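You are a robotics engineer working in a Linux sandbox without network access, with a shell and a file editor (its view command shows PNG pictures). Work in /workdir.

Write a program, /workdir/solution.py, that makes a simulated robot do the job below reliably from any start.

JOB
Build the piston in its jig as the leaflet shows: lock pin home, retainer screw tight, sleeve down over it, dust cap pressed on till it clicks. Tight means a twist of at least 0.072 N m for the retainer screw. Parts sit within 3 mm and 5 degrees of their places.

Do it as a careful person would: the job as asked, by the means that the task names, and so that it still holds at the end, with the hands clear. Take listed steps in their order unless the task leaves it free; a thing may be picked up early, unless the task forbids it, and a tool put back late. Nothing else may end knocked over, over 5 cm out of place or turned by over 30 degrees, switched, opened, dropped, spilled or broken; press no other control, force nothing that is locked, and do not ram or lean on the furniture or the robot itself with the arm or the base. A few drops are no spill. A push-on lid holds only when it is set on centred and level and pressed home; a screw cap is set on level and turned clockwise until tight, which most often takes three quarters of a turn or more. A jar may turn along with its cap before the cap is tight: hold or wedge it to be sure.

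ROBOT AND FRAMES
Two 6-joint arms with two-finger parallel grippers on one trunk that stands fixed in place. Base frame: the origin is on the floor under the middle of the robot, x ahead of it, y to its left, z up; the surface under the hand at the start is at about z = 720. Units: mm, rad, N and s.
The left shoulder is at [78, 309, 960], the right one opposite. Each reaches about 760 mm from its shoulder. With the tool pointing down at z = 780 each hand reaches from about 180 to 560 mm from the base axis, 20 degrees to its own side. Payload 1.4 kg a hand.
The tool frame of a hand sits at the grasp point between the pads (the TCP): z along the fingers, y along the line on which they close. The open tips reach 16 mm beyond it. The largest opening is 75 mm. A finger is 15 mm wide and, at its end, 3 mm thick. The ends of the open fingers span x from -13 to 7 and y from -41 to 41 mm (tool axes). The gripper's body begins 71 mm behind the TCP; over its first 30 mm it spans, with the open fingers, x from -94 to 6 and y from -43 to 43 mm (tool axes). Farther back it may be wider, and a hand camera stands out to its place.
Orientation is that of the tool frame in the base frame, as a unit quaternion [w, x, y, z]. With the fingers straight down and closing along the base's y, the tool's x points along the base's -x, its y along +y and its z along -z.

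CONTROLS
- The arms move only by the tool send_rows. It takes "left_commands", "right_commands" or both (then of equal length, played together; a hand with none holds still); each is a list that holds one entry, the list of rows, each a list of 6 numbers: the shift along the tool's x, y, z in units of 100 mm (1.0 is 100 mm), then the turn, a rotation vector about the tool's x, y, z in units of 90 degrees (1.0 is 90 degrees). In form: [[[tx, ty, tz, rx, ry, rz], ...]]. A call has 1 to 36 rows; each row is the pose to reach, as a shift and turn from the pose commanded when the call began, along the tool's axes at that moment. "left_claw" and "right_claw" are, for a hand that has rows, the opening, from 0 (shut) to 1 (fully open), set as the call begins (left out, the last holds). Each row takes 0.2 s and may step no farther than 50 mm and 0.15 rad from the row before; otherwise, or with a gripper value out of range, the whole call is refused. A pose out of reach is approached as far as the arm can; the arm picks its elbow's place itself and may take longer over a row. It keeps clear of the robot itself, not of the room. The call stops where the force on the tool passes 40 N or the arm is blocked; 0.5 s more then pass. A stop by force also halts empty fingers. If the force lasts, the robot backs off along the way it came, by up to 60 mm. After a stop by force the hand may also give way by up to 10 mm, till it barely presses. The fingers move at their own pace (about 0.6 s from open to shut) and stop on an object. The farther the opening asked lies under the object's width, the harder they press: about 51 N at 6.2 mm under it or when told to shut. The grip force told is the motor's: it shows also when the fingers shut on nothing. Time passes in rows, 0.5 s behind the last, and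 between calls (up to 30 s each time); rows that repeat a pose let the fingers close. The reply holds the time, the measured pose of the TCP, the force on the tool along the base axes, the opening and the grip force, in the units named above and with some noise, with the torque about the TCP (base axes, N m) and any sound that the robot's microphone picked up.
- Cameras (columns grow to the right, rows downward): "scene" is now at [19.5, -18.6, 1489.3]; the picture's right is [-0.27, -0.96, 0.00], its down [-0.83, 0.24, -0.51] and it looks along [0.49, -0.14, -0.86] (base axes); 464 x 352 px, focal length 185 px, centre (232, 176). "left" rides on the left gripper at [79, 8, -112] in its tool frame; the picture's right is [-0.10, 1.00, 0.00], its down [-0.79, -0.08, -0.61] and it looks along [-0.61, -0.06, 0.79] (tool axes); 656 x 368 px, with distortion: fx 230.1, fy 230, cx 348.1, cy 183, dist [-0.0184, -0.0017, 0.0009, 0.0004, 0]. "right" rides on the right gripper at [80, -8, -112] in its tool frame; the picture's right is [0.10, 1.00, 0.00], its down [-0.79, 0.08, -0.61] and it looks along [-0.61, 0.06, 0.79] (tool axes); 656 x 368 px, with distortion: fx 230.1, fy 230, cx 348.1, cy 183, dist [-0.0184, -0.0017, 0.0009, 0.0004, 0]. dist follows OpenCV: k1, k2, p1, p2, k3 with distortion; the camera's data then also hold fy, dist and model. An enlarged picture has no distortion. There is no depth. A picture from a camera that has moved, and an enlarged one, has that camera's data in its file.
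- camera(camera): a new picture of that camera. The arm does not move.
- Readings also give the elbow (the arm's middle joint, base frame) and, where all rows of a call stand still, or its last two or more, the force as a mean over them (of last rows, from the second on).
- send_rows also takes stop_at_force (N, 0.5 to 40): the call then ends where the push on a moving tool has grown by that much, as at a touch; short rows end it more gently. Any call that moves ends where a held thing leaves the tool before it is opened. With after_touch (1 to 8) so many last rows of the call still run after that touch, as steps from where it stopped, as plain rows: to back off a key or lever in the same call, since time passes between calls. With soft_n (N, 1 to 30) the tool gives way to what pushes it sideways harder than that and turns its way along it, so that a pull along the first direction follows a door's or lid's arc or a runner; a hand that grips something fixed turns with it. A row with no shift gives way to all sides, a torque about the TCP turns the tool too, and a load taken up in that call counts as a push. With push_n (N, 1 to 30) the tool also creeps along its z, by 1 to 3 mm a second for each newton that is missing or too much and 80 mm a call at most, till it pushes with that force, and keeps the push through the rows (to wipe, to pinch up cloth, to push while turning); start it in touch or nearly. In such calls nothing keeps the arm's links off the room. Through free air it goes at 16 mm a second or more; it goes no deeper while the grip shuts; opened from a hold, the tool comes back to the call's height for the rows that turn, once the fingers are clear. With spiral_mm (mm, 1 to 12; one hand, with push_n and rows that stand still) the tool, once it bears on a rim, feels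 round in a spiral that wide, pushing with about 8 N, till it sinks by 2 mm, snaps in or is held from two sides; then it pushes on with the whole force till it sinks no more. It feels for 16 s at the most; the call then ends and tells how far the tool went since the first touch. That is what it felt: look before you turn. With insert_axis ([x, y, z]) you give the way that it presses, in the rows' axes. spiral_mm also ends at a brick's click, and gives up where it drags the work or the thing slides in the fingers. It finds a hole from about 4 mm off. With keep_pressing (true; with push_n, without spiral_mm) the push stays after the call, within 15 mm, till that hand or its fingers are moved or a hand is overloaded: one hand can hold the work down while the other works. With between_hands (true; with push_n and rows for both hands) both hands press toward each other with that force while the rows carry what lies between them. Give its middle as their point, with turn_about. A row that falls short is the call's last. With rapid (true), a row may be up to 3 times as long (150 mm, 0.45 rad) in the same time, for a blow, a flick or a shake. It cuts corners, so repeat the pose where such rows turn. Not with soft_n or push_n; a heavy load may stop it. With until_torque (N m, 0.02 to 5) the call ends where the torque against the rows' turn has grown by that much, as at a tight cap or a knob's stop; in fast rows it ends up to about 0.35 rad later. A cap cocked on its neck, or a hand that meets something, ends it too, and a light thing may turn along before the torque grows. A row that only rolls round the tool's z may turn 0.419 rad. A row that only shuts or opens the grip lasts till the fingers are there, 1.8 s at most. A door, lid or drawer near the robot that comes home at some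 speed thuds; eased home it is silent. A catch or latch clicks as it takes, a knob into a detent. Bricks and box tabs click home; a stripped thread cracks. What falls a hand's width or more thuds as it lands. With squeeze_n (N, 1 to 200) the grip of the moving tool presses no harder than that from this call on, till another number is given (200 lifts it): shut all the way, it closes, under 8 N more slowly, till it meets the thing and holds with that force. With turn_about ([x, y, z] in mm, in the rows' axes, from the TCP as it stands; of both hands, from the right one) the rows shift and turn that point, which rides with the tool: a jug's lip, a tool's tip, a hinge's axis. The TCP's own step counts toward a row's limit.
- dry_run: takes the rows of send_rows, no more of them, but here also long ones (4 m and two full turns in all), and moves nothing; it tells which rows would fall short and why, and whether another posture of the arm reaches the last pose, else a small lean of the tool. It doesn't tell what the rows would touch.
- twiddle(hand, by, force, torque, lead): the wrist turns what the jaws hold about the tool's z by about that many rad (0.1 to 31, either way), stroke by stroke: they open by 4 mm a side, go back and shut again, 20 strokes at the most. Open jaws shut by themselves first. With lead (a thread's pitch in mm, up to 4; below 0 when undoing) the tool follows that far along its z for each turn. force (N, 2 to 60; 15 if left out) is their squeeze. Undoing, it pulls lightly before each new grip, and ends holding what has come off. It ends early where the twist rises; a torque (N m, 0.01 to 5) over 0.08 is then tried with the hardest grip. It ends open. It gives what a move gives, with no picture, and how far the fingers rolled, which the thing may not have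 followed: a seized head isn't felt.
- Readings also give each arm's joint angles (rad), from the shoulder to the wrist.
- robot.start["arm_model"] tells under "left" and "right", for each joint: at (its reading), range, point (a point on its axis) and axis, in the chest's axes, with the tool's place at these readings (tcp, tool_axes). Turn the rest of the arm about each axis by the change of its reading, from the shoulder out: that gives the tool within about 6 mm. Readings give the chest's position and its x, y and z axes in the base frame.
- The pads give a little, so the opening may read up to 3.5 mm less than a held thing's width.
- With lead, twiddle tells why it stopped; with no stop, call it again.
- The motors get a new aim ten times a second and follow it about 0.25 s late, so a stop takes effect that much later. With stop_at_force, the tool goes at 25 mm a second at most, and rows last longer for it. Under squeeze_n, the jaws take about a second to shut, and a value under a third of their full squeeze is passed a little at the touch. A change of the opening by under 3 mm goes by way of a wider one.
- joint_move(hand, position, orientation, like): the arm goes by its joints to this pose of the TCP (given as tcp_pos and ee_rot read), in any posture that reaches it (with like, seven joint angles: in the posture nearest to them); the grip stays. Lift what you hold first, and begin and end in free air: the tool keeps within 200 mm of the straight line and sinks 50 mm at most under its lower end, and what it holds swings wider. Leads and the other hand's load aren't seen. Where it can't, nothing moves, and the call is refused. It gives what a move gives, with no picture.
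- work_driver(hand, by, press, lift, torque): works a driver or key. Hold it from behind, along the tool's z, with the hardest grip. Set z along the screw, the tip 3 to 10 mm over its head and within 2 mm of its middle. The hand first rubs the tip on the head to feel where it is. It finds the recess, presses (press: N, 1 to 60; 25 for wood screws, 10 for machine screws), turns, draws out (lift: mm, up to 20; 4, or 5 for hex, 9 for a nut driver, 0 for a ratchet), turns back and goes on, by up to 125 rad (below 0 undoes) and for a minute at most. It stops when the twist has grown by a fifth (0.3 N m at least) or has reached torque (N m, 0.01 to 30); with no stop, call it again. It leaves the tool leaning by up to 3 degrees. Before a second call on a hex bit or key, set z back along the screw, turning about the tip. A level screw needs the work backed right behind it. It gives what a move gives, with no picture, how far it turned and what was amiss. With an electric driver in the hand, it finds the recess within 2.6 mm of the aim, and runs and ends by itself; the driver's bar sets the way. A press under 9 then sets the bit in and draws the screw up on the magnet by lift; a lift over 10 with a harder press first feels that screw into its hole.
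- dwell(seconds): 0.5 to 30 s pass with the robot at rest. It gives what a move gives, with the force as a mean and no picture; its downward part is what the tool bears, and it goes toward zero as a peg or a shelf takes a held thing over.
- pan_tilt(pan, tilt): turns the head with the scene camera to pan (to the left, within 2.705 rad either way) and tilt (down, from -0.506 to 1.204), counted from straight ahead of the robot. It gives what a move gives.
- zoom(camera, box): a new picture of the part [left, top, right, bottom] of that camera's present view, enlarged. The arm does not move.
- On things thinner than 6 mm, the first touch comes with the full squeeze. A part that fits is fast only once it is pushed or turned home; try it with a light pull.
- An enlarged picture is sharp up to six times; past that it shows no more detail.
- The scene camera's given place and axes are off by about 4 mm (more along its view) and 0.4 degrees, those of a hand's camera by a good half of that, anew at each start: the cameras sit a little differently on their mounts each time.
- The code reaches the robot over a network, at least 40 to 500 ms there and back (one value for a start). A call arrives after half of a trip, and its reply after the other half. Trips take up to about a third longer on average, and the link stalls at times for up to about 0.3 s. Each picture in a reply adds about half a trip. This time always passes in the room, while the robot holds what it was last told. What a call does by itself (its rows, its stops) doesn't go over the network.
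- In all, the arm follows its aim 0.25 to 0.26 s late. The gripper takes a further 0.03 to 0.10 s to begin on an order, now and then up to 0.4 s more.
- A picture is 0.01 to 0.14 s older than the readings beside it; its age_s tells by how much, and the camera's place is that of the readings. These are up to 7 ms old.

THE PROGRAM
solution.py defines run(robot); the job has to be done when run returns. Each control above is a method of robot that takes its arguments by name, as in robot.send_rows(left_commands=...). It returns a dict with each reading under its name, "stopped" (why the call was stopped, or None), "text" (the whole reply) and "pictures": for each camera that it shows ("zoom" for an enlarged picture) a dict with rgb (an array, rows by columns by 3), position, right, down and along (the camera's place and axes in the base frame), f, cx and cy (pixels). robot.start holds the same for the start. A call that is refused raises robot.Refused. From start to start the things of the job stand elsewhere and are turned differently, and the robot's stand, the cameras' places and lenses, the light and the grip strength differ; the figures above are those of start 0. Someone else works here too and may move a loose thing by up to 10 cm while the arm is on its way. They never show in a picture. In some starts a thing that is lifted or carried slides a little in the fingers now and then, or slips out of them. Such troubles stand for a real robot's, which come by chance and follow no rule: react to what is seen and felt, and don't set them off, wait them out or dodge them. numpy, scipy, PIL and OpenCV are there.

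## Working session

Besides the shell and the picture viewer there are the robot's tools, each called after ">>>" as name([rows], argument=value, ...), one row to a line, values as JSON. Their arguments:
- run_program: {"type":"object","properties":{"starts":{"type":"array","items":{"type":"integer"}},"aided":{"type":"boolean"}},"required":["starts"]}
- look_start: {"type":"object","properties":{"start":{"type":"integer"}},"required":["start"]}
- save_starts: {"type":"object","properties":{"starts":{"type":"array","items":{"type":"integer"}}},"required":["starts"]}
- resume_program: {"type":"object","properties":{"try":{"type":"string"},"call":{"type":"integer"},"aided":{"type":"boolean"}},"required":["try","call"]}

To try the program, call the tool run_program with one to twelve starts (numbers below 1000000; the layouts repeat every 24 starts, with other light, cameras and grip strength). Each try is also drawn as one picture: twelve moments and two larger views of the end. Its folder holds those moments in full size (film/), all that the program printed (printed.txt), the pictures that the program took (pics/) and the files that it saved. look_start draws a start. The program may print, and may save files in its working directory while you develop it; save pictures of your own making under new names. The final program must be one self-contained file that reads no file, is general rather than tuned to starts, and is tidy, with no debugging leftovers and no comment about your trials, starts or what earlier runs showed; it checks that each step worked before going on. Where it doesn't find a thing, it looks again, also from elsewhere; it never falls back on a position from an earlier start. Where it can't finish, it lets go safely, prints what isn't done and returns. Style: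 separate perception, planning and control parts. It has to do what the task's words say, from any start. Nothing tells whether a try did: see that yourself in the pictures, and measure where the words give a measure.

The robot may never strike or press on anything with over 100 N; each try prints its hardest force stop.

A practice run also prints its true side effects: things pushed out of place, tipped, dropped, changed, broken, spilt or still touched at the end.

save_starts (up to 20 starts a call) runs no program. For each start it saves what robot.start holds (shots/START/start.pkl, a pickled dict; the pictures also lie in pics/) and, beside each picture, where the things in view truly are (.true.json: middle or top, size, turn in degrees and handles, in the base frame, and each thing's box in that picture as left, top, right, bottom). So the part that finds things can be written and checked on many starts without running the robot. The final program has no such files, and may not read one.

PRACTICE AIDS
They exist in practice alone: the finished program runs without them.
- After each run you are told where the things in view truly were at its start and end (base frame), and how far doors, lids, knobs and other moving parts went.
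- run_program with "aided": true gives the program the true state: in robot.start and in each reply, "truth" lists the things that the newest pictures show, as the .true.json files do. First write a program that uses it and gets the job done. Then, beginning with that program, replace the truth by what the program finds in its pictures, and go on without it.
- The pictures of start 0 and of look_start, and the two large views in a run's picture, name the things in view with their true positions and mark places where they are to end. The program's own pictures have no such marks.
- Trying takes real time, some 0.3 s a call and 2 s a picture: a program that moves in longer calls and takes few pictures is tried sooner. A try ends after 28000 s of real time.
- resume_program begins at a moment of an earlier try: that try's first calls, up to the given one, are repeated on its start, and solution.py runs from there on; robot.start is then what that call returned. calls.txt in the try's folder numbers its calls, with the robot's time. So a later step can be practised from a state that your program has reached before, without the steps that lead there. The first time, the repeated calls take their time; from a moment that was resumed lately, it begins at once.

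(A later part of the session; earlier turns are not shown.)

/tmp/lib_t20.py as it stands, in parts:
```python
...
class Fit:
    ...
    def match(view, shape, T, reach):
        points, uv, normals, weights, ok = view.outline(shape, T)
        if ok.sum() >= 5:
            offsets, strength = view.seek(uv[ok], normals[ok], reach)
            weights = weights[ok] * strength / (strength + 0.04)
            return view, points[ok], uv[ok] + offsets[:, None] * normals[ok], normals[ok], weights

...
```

```bash
cd /workdir; ls runs | tail -5; cat > dev/p.sh <<'E'
#!/bin/bash
# p.sh run [from [to]] : filtered log
grep -v -E "  reg |  load |  seated|mean force|joints allow a turn about the tool's z of:|stops so far:" /workdir/runs/$1*/printed.txt | sed -E "s/ \[['\"].*$//" | awk -v a=${2:-0} -v b=${3:-99999} '{ if (match($0,/^\[[0-9]+ /)) n=substr($0,2,RLENGTH-2)+0; if (n>=a && n<=b) print }' | cut -c1-${W:-170}
E
chmod +x dev/p.sh; for r in 026_start3 026_start9; do echo $r; dev/p.sh $r | grep -E "checkpoint|real|FAILED|^[a-z]+:|choose|inspect|pick_out|reply"| head -120; done; cat /tmp/t20.txt | grep -v -E "^layout" | tail -5
```

```text
025_start0
026_start0
026_start3
026_start6
026_start9
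026_start3
[12 5s] pick_out {'jig': [513.0, 48.0, 761.0], 'stand': [598.0, -203.0, 755.0], 'driver': [601.0, -208.0, 842.0], 'board': [459.0, -198.0, 727.0], 'fork': [581.0, 249.0, 
== checkpoint woken call 47 t 144 cpu 35
[47 144s] choose rod left hold 0 seat cost 6.0 spare 17 tilt 42 slope 6 | tilt -40 slope 0
[49 151s] choose rod left hold 3 LAY cost 6.2 spare 18 tilt 9 slope 9 | tilt 14 slope 15
[51 160s] choose rod left hold 0 seat cost 5.1 spare 17 tilt 42 slope 4 | tilt -40 slope 0
[53 170s] choose rod left hold 0 seat cost 5.3 spare 17 tilt 41 slope 9 | tilt -40 slope 0
[214 560s] inspect rod score 0.48 edges 0.52 worst 0.52 col 0.99 [ 0.61 -0.34  0.06 -0.32  0.25 -0.71] misfit [0.06 0.7  0.41]
== checkpoint rod call 214 t 560 cpu 76
== real 664
[214 560s] choose pin left hold 0 seat cost 3.9 spare 18 tilt 14 slope 0 | tilt 21 slope 0
[263 651s] inspect pin score 0.41 edges 0.46 worst 0.44 col 0.95 [  1.15   0.59 -27.08   0.08  -0.54   0.46] misfit [27.08  1.29  0.54]
   [reply 285] stopped in row 14 (left hand): the arm was blocked (hand on something outside); the commanded pose is now the measured one
pin: the left arm was stopped: stopped in row 14 (left hand): the arm was blocked (hand on something outside); the commanded pose is now the measured one
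[295 733s] inspect pin score 0.34 edges 0.42 worst 0.41 col 0.88 [ 0.14 -0.66 -0.56  0.74  0.12  0.45] misfit [0.56 0.67 0.75]
   [reply 309] stopped in row 14 (left hand): the arm was blocked (hand on something outside); the commanded pose is now the measured one
pin: the left arm was stopped: stopped in row 14 (left hand): the arm was blocked (hand on something outside); the commanded pose is now the measured one
[319 799s] inspect pin score 0.35 edges 0.45 worst 0.42 col 0.89 [ 0.37 -0.87  0.08  0.94  0.16  0.46] misfit [-0.08  0.95  0.95]
   [reply 332] stopped in row 14 (left hand): the arm was blocked (hand on something outside); the commanded pose is now the measured one
pin: the left arm was stopped: stopped in row 14 (left hand): the arm was blocked (hand on something outside); the commanded pose is now the measured one
[342 859s] inspect pin score 0.33 edges 0.42 worst 0.35 col 0.88 [ 0.23 -0.99 -0.22  1.25  1.69  0.47] misfit [0.22 1.02 2.1 ]
   [reply 355] stopped in row 14 (left hand): the arm was blocked; the commanded pose is now the measured one
pin: the left arm was stopped: stopped in row 14 (left hand): the arm was blocked; the commanded pose is now the measured one
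[365 917s] inspect pin score 0.34 edges 0.43 worst 0.41 col 0.87 [ 0.   -0.42 -0.55 -0.74 -0.54  0.49] misfit [0.55 0.42 0.91]
   [reply 381] stopped in row 14 (left hand): the arm was blocked (hand on something outside); the commanded pose is now the measured one
pin: the left arm was stopped: stopped in row 14 (left hand): the arm was blocked (hand on something outside); the commanded pose is now the measured one
[391 987s] inspect pin score 0.34 edges 0.43 worst 0.43 col 0.87 [ 0.48 -0.53 -0.1   1.    1.25  0.49] misfit [0.1  0.72 1.6 ]
   [reply 404] stopped in row 14 (left hand): the arm was blocked (hand on something outside); the commanded pose is now the measured one
pin: the left arm was stopped: stopped in row 14 (left hand): the arm was blocked (hand on something outside); the commanded pose is now the measured one
FAILED pin the pin is not home after 6 tries
== checkpoint pin call 408 t 1030 cpu 144
== real 1056
[408 1030s] choose seal right hold 0 seat cost 2.4 spare 17 tilt 29 slope 0 | tilt 30 slope 0
[467 1136s] inspect seal score 0.49 edges 0.54 worst 0.46 col 0.87 [-0.56  0.25 -0.   -0.38  1.1   9.92] misfit [-0.    0.61  1.17]
== checkpoint seal call 467 t 1136 cpu 159
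== real 1153
[467 1136s] choose retainer right hold 0 seat cost 3.2 spare 18 tilt 29 slope 0 | tilt 29 slope 0
[525 1247s] inspect retainer score 0.62 edges 0.72 worst 0.70 col 0.78 [-0.14 -0.18  0.24 -0.02  0.07  0.76] misfit [0.24 0.23 0.07]
== checkpoint retainer call 525 t 1247 cpu 178
== real 1261
[525 1247s] choose screw left hold 0 seat cost 2.1 spare 18 tilt 20 slope 0 | tilt 19 slope 0
   [reply 536] left hand out of reach, approached as far as the arm can: row 33 (row 33: joint 4 at its end (1 is at the shoulder); short by 3.0 mm and 0.035 rad)
   [reply 537] left hand out of reach, approached as far as the arm can: row 6 (row 6: joint 4 at its end (1 is at the shoulder); short by 3.0 mm and 0.035 rad)
   [reply 538] left hand out of reach, approached as far as the arm can: row 6 (row 6: joint 4 at its end (1 is at the shoulder); short by 3.0 mm and 0.017 rad)
   [reply 540] left hand out of reach, approached as far as the arm can: row 17 (row 17: joint 4 at its end (1 is at the shoulder); short by 5.0 mm and 0.035 rad)
   [reply 541] left hand out of reach, approached as far as the arm can: row 2 (row 2: joint 4 at its end (1 is at the shoulder); short by 5.0 mm and 0.035 rad)
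   [reply 542] left hand out of reach, approached as far as the arm can: row 8 (row 8: joint 4 at its end (1 is at the shoulder); short by 3.0 mm and 0.017 rad)
   [reply 543] left hand out of reach, approached as far as the arm can: row 2 (row 2: joint 4 at its end (1 is at the shoulder); short by 6.0 mm and 0.035 rad)
   [reply 544] left hand out of reach, approached as far as the arm can: row 8 (row 8: joint 4 at its end (1 is at the shoulder); short by 4.0 mm and 0.017 rad)
   [reply 545] left hand out of reach, approached as far as the arm can: row 1 (row 1: joint 4 at its end (1 is at the shoulder); short by 4.0 mm and 0.035 rad)
   [reply 546] left hand out of reach, approached as far as the arm can: row 1 (row 1: the arm would meet the robot's body; short by 4.0 mm and 0.017 rad)
   [reply 547] left hand out of reach, approached as far as the arm can: row 2 (row 2: joint 4 at its end (1 is at the shoulder); short by 4.0 mm and 0.035 rad)
   [reply 548] left hand out of reach, approached as far as the arm can: row 1 (row 1: the arm would meet the robot's body; short by 8.0 mm and 0.035 rad)
   [reply 549] left hand out of reach, approached as far as the arm can: row 2 (row 2: joint 4 at its end (1 is at the shoulder); short by 4.0 mm and 0.035 rad)
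   [reply 550] left hand out of reach, approached as far as the arm can: row 1 (row 1: the arm would meet the robot's body; short by 8.0 mm and 0.035 rad)
   [reply 551] left hand out of reach, approached as far as the arm can: row 2 (row 2: joint 4 at its end (1 is at the shoulder); short by 5.0 mm and 0.035 rad)
   [reply 552] left hand out of reach, approached as far as the arm can: row 1 (row 1: the arm would meet the robot's body; short by 8.0 mm and 0.017 rad)
   [reply 553] left hand out of reach, approached as far as the arm can: row 1 (row 1: the arm would meet the robot's body; short by 4.0 mm and 0.017 rad)
   [reply 554] left hand out of reach, approached as far as the arm can: row 6 (row 6: the arm would meet the robot's body; short by 3.0 mm and 0.017 rad)
   [reply 555] left hand out of reach, approached as far as the arm can: row 1 (row 1: the arm would meet the robot's body; short by 4.0 mm and 0.017 rad)
   [reply 557] left hand out of reach, approached as far as the arm can: row 2 (row 2: the arm would meet the robot's body; short by 5.0 mm and 0.017 rad)
   [reply 559] left hand out of reach, approached as far as the arm can: row 1 (row 1: the arm would meet the robot's body; short by 13.0 mm and 0.035 rad)
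screw: the fingers did not shut on the screw as they should
   [reply 562] left hand out of reach, approached as far as the arm can: row 1 (row 1: joint 6 at its end (1 is at the shoulder); short by 5.0 mm and 0.105 rad)
screw: no hand can get at the screw
   [reply 563] left hand out of reach, approached as far as the arm can: row 1 (row 1: joint 6 at its end (1 is at the shoulder); short by 6.0 mm and 0.035 rad)
screw: no hand can get at the screw
screw: no hand can get at the screw
screw: no hand can get at the screw
   [reply 574] stopped in row 10 (left hand): the force on the tool passed its limit at 40 N (the readings are from after the stop); the commanded pose is now the measure
screw: the left arm was stopped: stopped in row 10 (left hand): the force on the tool passed its limit at 40 N (the readings are from after the stop); the commanded pose 
FAILED screw the screw is not home after 6 tries
   [reply 575] left hand out of reach, approached as far as the arm can: row 1 (row 1: joint 4 at its end (1 is at the shoulder); short by 4.0 mm and 0.122 rad)
   [reply 576] left hand out of reach, approached as far as the arm can: row 1 (row 1: joint 4 at its end (1 is at the shoulder); short by 17.0 mm and 0.14 rad)
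   [reply 578] left hand out of reach, approached as far as the arm can: row 3 (row 3: joint 4 at its end (1 is at the shoulder); short by 3.0 mm and 0.0 rad)
== checkpoint screw call 578 t 1370 cpu 182
== real 1336
[578 1370s] choose sleeve left hold 0 seat cost 1.9 spare 15 tilt 20 slope 0 | tilt 19 slope 0
sleeve: the left camera does not face what it should see
[580 1378s] choose sleeve left hold 0 seat cost 1.9 spare 15 tilt 20 slope 0 | tilt 19 slope 0
   [reply 581] left hand out of reach, approached as far as the arm can: row 6 (row 6: the arm is stretched; short by 6.0 mm and 0.035 rad)
sleeve: the left camera does not face what it should see
[584 1387s] choose sleeve left hold 0 seat cost 1.9 spare 15 tilt 20 slope 0 | tilt 19 slope 0
sleeve: the left camera does not face what it should see
[585 1392s] choose sleeve left hold 0 seat cost 1.9 spare 15 tilt 20 slope 0 | tilt 19 slope 0
sleeve: the left camera does not face what it should see
[586 1397s] choose sleeve left hold 0 seat cost 1.9 spare 15 tilt 20 slope 0 | tilt 19 slope 0
   [reply 587] left hand out of reach, approached as far as the arm can: row 15 (row 15: joint 4 at its end (1 is at the shoulder); short by 14.0 mm and 0.087 rad)
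   [reply 589] left hand out of reach, approached as far as the arm can: row 31 (row 31: joint 4 at its end (1 is at the shoulder); short by 27.0 mm and 0.087 rad)
   [reply 590] left hand out of reach, approached as far as the arm can: row 2 (row 2: joint 4 at its end (1 is at the shoulder); short by 11.0 mm and 0.017 rad)
   [reply 592] left hand out of reach, approached as far as the arm can: row 15 (row 15: joint 4 at its end (1 is at the shoulder); short by 6.0 mm and 0.017 rad)
   [reply 593] left hand out of reach, approached as far as the arm can: row 3 (row 3: joint 4 at its end (1 is at the shoulder); short by 9.0 mm and 0.0 rad)
   [reply 594] left hand out of reach, approached as far as the arm can: row 5 (row 5: joint 4 at its end (1 is at the shoulder); short by 6.0 mm and 0.0 rad)
   [reply 597] left hand out of reach, approached as far as the arm can: row 12 (row 12: joint 4 at its end (1 is at the shoulder); short by 3.0 mm and 0.0 rad)
   [reply 598] left hand out of reach, approached as far as the arm can: row 12 (row 12: joint 4 at its end (1 is at the shoulder); short by 4.0 mm and 0.0 rad)
   [reply 599] left hand out of reach, approached as far as the arm can: row 6 (row 6: joint 4 at its end (1 is at the shoulder); short by 7.0 mm and 0.0 rad)
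   [reply 600] left hand out of reach, approached as far as the arm can: row 10 (row 10: joint 4 at its end (1 is at the shoulder); short by 6.0 mm and 0.0 rad)
   [reply 602] left hand out of reach, approached as far as the arm can: row 1 (row 1: joint 4 at its end (1 is at the shoulder); short by 17.0 mm and 0.035 rad)
   [reply 603] left hand out of reach, approached as far as the arm can: row 1 (row 1: joint 4 at its end (1 is at the shoulder); short by 28.0 mm and 0.105 rad)
   [reply 606] left hand out of reach, approached as far as the arm can: row 6 (row 6: joint 4 at its end (1 is at the shoulder); short by 5.0 mm and 0.0 rad)
   [reply 607] left hand out of reach, approached as far as the arm can: row 2 (row 2: joint 4 at its end (1 is at the shoulder); short by 3.0 mm and 0.0 rad)
   [reply 610] left hand out of reach, approached as far as the arm can: row 30 (row 30: the arm would meet the robot's body; short by 5.0 mm and 0.017 rad)
   [reply 611] left hand out of reach, approached as far as the arm can: row 1 (row 1: the arm would meet the robot's body; short by 4.0 mm and 0.017 rad)
   [reply 612] left hand out of reach, approached as far as the arm can: row 1 (row 1: the arm would meet the robot's body; short by 3.0 mm and 0.017 rad)
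   [reply 613] left hand out of reach, approached as far as the arm can: row 29 (row 29: the arm would meet the robot's body; short by 4.0 mm and 0.017 rad)
   [reply 614] left hand out of reach, approached as far as the arm can: row 2 (row 2: the arm would meet the robot's body; short by 3.0 mm and 0.0 rad)
   [reply 615] left hand out of reach, approached as far as the arm can: row 3 (row 3: the arm would meet the robot's body; short by 4.0 mm and 0.0 rad)
   [reply 616] left hand out of reach, approached as far as the arm can: row 2 (row 2: the arm would meet the robot's body; short by 28.0 mm and 0.087 rad)
   [reply 626] left hand out of reach, approached as far as the arm can: row 5 (row 5: joint 6 at its end (1 is at the shoulder); short by 12.0 mm and 0.052 rad)
   [reply 627] left hand out of reach, approached as far as the arm can: row 2 (row 2: joint 6 at its end (1 is at the shoulder); short by 4.0 mm and 0.017 rad)
   [reply 628] left hand out of reach, approached as far as the arm can: row 3 (row 3: joint 6 at its end (1 is at the shoulder); short by 3.0 mm and 0.0 rad)
   [reply 629] left hand out of reach, approached as far as the arm can: row 3 (row 3: joint 6 at its end (1 is at the shoulder); short by 3.0 mm and 0.0 rad)
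   [reply 630] left hand out of reach, approached as far as the arm can: row 4 (row 4: joint 6 at its end (1 is at the shoulder); short by 3.0 mm and 0.0 rad)
   [reply 631] left hand out of reach, approached as far as the arm can: row 4 (row 4: joint 6 at its end (1 is at the shoulder); short by 3.0 mm and 0.0 rad)
   [reply 633] left hand out of reach, approached as far as the arm can: row 1 (row 1: joint 4 at its end (1 is at the shoulder); short by 9.0 mm and 0.052 rad)
sleeve: row 1 steps farther than a row can; nothing moved
   [reply 634] left hand out of reach, approached as far as the arm can: row 14 (row 14: joint 6 at its end (1 is at the shoulder); short by 19.0 mm and 0.105 rad)
   [reply 635] left hand out of reach, approached as far as the arm can: row 1 (row 1: joint 6 at its end (1 is at the shoulder); short by 25.0 mm and 0.14 rad)
   [reply 636] left hand out of reach, approached as far as the arm can: row 6 (row 6: joint 4 at its end (1 is at the shoulder); short by 5.0 mm and 0.07 rad)
[637 1587s] choose sleeve left hold 0 seat cost 1.9 spare 15 tilt 20 slope 0 | tilt 19 slope 0
sleeve: row 1 steps farther than a row can; nothing moved
026_start9
[12 4s] pick_out {'jig': [523.0, -153.0, 760.0], 'stand': [610.0, -403.0, 755.0], 'driver': [608.0, -403.0, 843.0], 'board': [392.0, -355.0, 727.0], 'fork': [590.0, 47.0,
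== checkpoint woken call 47 t 134 cpu 30
[47 134s] choose rod right hold 0 LAY cost 6.7 spare 17 tilt -14 slope 2 | tilt -14 slope 0
   [reply 58] stopped in row 20 (right hand): the held thing left the tool; the commanded pose is now the measured one
rod: the right arm was stopped: stopped in row 20 (right hand): the held thing left the tool; the commanded pose is now the measured one
[66 168s] pick_out {'rod': [265.0, -137.0, 741.0]}
[66 168s] choose rod right hold 0 LAY cost 6.9 spare 17 tilt -3 slope 0 | tilt -10 slope 9
[82 210s] choose rod right hold 0 seat cost 4.6 spare 17 tilt -37 slope 0 | tilt 48 slope 0
[141 336s] inspect rod score 0.40 edges 0.52 worst 0.47 col 0.97 [  0.23  -0.15   0.14   0.05   0.02 179.17] misfit [0.14 0.27 0.04]
== checkpoint rod call 141 t 336 cpu 66
== real 332
[141 336s] choose pin right hold 1 LAY cost 9.7 spare 17 tilt 39 slope 1 | tilt 30 slope 5
pin: no hand can get at the pin
pin: no hand can get at the pin
pin: no hand can get at the pin
pin: no hand can get at the pin
pin: no hand can get at the pin
pin: no hand can get at the pin
FAILED pin the pin is not home after 6 tries
== checkpoint pin call 145 t 353 cpu 69
== real 345
[145 353s] choose seal right hold 0 seat cost 2.0 spare 17 tilt 14 slope 0 | tilt 14 slope 0
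[219 468s] inspect seal score 0.53 edges 0.56 worst 0.55 col 0.95 [  -0.74    0.18    0.02    0.18   -0.67 -150.09] misfit [0.02 0.76 0.51]
== checkpoint seal call 219 t 468 cpu 85
== real 525
[219 468s] choose retainer right hold 0 seat cost 2.8 spare 18 tilt 15 slope 0 | tilt 15 slope 0
[279 576s] inspect retainer score 0.58 edges 0.67 worst 0.65 col 0.77 [-0.09  0.12  0.21 -0.24 -0.07 20.95] misfit [0.21 0.15 0.25]
== checkpoint retainer call 279 t 576 cpu 100
== real 689
[279 576s] choose screw right hold 0 seat cost 2.0 spare 18 tilt 20 slope 0 | tilt 20 slope 0
[327 660s] inspect screw score 0.60 edges 0.66 worst 0.65 col 0.98 [  0.19   0.86   4.55  -0.57   1.47 -70.27] misfit [4.55 0.89 1.48]
[327 660s] choose_stroke right 15 tilt 10
[327 660s] choose_stroke right 6 tilt 10
   [reply 607] stopped in row 14 (right hand): the held thing left the tool; the commanded pose is now the measured one
   [reply 685] stopped in row 15 (right hand): the held thing left the tool; the commanded pose is now the measured one
screw: the screw does not come tight
[740 1568s] inspect screw score 0.54 edges 0.62 worst 0.61 col 0.98 [  0.55   0.39  -0.49  -0.59   0.26 -49.99] misfit [-0.49  0.68  0.62]
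[740 1568s] choose_stroke right 15 tilt 10
[740 1568s] choose_stroke right 6 tilt 10
   [reply 853] stopped in row 10 (right hand): the held thing left the tool; the commanded pose is now the measured one
   [reply 863] stopped in row 10 (right hand): the held thing left the tool; the commanded pose is now the measured one
   [reply 934] stopped in row 11 (right hand): the held thing left the tool; the commanded pose is now the measured one
   [reply 953] stopped in row 19 (right hand): the held thing left the tool; the commanded pose is now the measured one
screw: the screw does not come tight
[1161 2428s] inspect screw score 0.56 edges 0.64 worst 0.61 col 0.98 [  0.3    0.68  -0.17  -0.56   0.34 -49.99] misfit [-0.17  0.74  0.64]
[1161 2428s] choose_stroke right 15 tilt 10
[1161 2428s] choose_stroke right 6 tilt 10
   [reply 1248] stopped in row 10 (right hand): the held thing left the tool; the commanded pose is now the measured one
screw: the right arm was stopped: stopped in row 6 (right hand): the held thing left the tool; the commanded pose is now the measured one
[1267 2669s] inspect screw score 0.59 edges 0.67 worst 0.64 col 0.98 [ -0.29   0.5   -0.39  -0.48   0.47 -49.99] misfit [-0.39  0.57  0.65]
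[1267 2669s] choose_stroke right 15 tilt 10
[1267 2669s] choose_stroke right 6 tilt 10
   [reply 1357] stopped in row 10 (right hand): the held thing left the tool; the commanded pose is now the measured one
screw: the right arm was stopped: stopped in row 5 (right hand): the held thing left the tool; the commanded pose is now the measured one
[1386 2918s] inspect screw score 0.58 edges 0.67 worst 0.65 col 0.98 [  0.47   0.29  -0.27  -0.22  -0.05 -49.99] misfit [-0.27  0.55  0.22]
[1386 2918s] choose_stroke right 15 tilt 10
[1386 2918s] choose_stroke right 6 tilt 10
   [reply 1406] stopped in row 10 (right hand): the held thing left the tool; the commanded pose is now the measured one
   [reply 1521] stopped in row 10 (right hand): the held thing left the tool; the commanded pose is now the measured one
   [reply 1553] stopped in row 10 (right hand): the held thing left the tool; the commanded pose is now the measured one
   [reply 1691] stopped in row 5 (right hand): the held thing left the tool; the commanded pose is now the measured one
   [reply 1699] stopped in row 11 (right hand): the held thing left the tool; the commanded pose is now the measured one
screw: the screw does not come tight
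[1811 3785s] inspect screw score 0.50 edges 0.57 worst 0.49 col 0.98 [  1.2    0.92  -0.63   0.48   0.78 -49.99] misfit [-0.63  1.52  0.89]
[1811 3785s] choose_stroke right 15 tilt 10
[1811 3785s] choose_stroke right 6 tilt 10
   [reply 1841] stopped in row 17 (right hand): the held thing left the tool; the commanded pose is now the measured one
   [reply 1876] stopped in row 15 (right hand): the held thing left the tool; the commanded pose is now the measured one
screw: the screw does not come tight
FAILED screw the screw is not home after 6 tries
== checkpoint screw call 2225 t 4654 cpu 335
== real 5408
[2225 4654s] choose sleeve right hold 0 seat cost 2.1 spare 15 tilt 25 slope 0 | tilt 25 slope 0
[2267 4721s] inspect sleeve score 0.50 edges 0.57 worst 0.44 col 0.86 [ -0.11   0.83   0.15  -0.33  -0.05 -50.01] misfit [0.15 0.83 0.32]
== checkpoint sleeve call 2267 t 4721 cpu 349
== real 5497
[2267 4721s] choose cap left hold 0 seat cost 3.3 spare 17 tilt 45 slope 0 | tilt 44 slope 0
[2341 4862s] inspect cap score 0.44 edges 0.49 worst 0.42 col 0.87 [ 0.11 -0.06  1.38 -0.23  0.93  1.05] misfit [1.38 0.13 0.96]
   [reply 2348] heard: snap
   [reply 2361] stopped in row 7 (right hand): the arm was blocked (hand on something outside); the commanded pose is now the measured one
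cap: the right arm was stopped: stopped in row 7 (right hand): the arm was blocked (hand on something outside); the commanded pose is now the measured one
[2371 4949s] inspect cap score 0.39 edges 0.45 worst 0.34 col 0.83 [-0.05 -0.16  1.88 -0.07  0.5   1.05] misfit [1.88 0.16 0.51]
   [reply 2393] stopped in row 6 (right hand): the arm was blocked (hand on something outside); the commanded pose is now the measured one
cap: the right arm was stopped: stopped in row 6 (right hand): the arm was blocked (hand on something outside); the commanded pose is now the measured one
[2403 5039s] inspect cap score 0.38 edges 0.43 worst 0.41 col 0.83 [ 0.49  0.06  1.84 -0.56 -1.07  1.05] misfit [1.84 0.49 1.21]
   [reply 2424] stopped in row 7 (right hand): the arm was blocked (hand on something outside); the commanded pose is now the measured one
cap: the right arm was stopped: stopped in row 7 (right hand): the arm was blocked (hand on something outside); the commanded pose is now the measured one
[2434 5126s] inspect cap score 0.39 edges 0.45 worst 0.43 col 0.83 [ 0.44  0.55  1.24  0.34 -0.43  1.06] misfit [1.24 0.7  0.54]
   [reply 2457] stopped in row 6 (right hand): the arm was blocked (hand on something outside); the commanded pose is now the measured one
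cap: the right arm was stopped: stopped in row 6 (right hand): the arm was blocked (hand on something outside); the commanded pose is now the measured one
[2467 5218s] inspect cap score 0.41 edges 0.45 worst 0.43 col 0.86 [ 0.39 -0.1   1.97 -1.01  0.32  1.06] misfit [1.97 0.4  1.06]
   [reply 2488] stopped in row 7 (right hand): the arm was blocked (hand on something outside); the commanded pose is now the measured one
cap: the right arm was stopped: stopped in row 7 (right hand): the arm was blocked (hand on something outside); the commanded pose is now the measured one
[2498 5306s] inspect cap score 0.41 edges 0.47 worst 0.45 col 0.84 [ 0.02  0.79  1.17 -0.17 -0.67  1.06] misfit [1.17 0.79 0.69]
   [reply 2521] stopped in row 7 (right hand): the arm was blocked (hand on something outside); the commanded pose is now the measured one
cap: the right arm was stopped: stopped in row 7 (right hand): the arm was blocked (hand on something outside); the commanded pose is now the measured one
FAILED cap the cap is not home after 6 tries
== checkpoint cap call 2525 t 5385 cpu 428
== real 6492
  rod      l h0 LAY  cost 7.4 open 17 | pick tilt 42/slope 0 slack 0.58 | put tilt 42/slope 0 slack 1.22 0.7s
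  rod      l h3 LAY  cost 8.5 open 18 | pick tilt 50/slope 4 slack 0.34 | put tilt -42/slope 15 slack 0.62 0.6s
  rod      l h0 LAY  cost 7.0 open 17 | pick tilt 34/slope 0 slack 0.47 | put tilt 34/slope 0 slack 1.17 1.2s
  pin      r h0 LAY  cost 6.8 open 18 | pick tilt 16/slope 0 slack 0.48 | put tilt 16/slope 0 slack 1.13 0.6s
bad [36, 41, 42, 59, 88, 111]
```

```bash
cd /workdir; ls; wc -l src/*.py dev/*.py; ls runs | tail -20
```

```text
build.py
dev
pics
runs
shots
solution.py
src
start0
    18 src/00_head.py
   104 src/10_geometry.py
   119 src/20_shapes.py
   178 src/21_things.py
    77 src/22_kinematics.py
   190 src/23_parts.py
    98 src/24_arm_model.py
   242 src/30_vision.py
    89 src/31_find.py
   232 src/32_eyes.py
   149 src/40_planner.py
   192 src/41_grasps.py
   259 src/50_arm.py
    98 src/60_cell.py
    97 src/61_handling.py
   150 src/62_fitting.py
    92 src/70_job.py
    20 dev/a1.py
    15 dev/a2.py
    23 dev/a3.py
    68 dev/a4.py
     4 dev/a5.py
    47 dev/a6.py
    27 dev/a7.py
    20 dev/a8.py
    45 dev/b2.py
    76 dev/calib.py
    57 dev/dv.py
    23 dev/e1.py
    13 dev/e2.py
    19 dev/e3.py
    15 dev/e_base.py
    30 dev/e_ilc.py
    30 dev/e_ilc2.py
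    31 dev/e_single.py
    30 dev/e_survey.py
     9 dev/ed.py
    78 dev/ex.py
   116 dev/harness.py
    25 dev/jigm.py
    47 dev/kin.py
     6 dev/lg.py
  2416 dev/lib.py
    12 dev/mont.py
    12 dev/off.py
    50 dev/parts.py
     9 dev/setp.py
    12 dev/t1.py
    18 dev/t10.py
    10 dev/t11.py
     9 dev/t12.py
    15 dev/t13.py
    21 dev/t14.py
     7 dev/t15.py
     8 dev/t16.py
    10 dev/t17.py
     7 dev/t18.py
    11 dev/t19.py
    10 dev/t2.py
    19 dev/t20.py
    28 dev/t3.py
     4 dev/t4.py
    22 dev/t5.py
    11 dev/t6.py
     9 dev/t7.py
    13 dev/t8.py
    28 dev/t9.py
   142 dev/vis.py
    29 dev/vw.py
    10 dev/z.py
  6210 total
015_start4
015_start5
015_start6
015_start7
015_start8
015_start9
016_start4
017_start0
018_start0
019_start4
020_start0
021_start0
022_start0
023_start0
024_start0
025_start0
026_start0
026_start3
026_start6
026_start9
```

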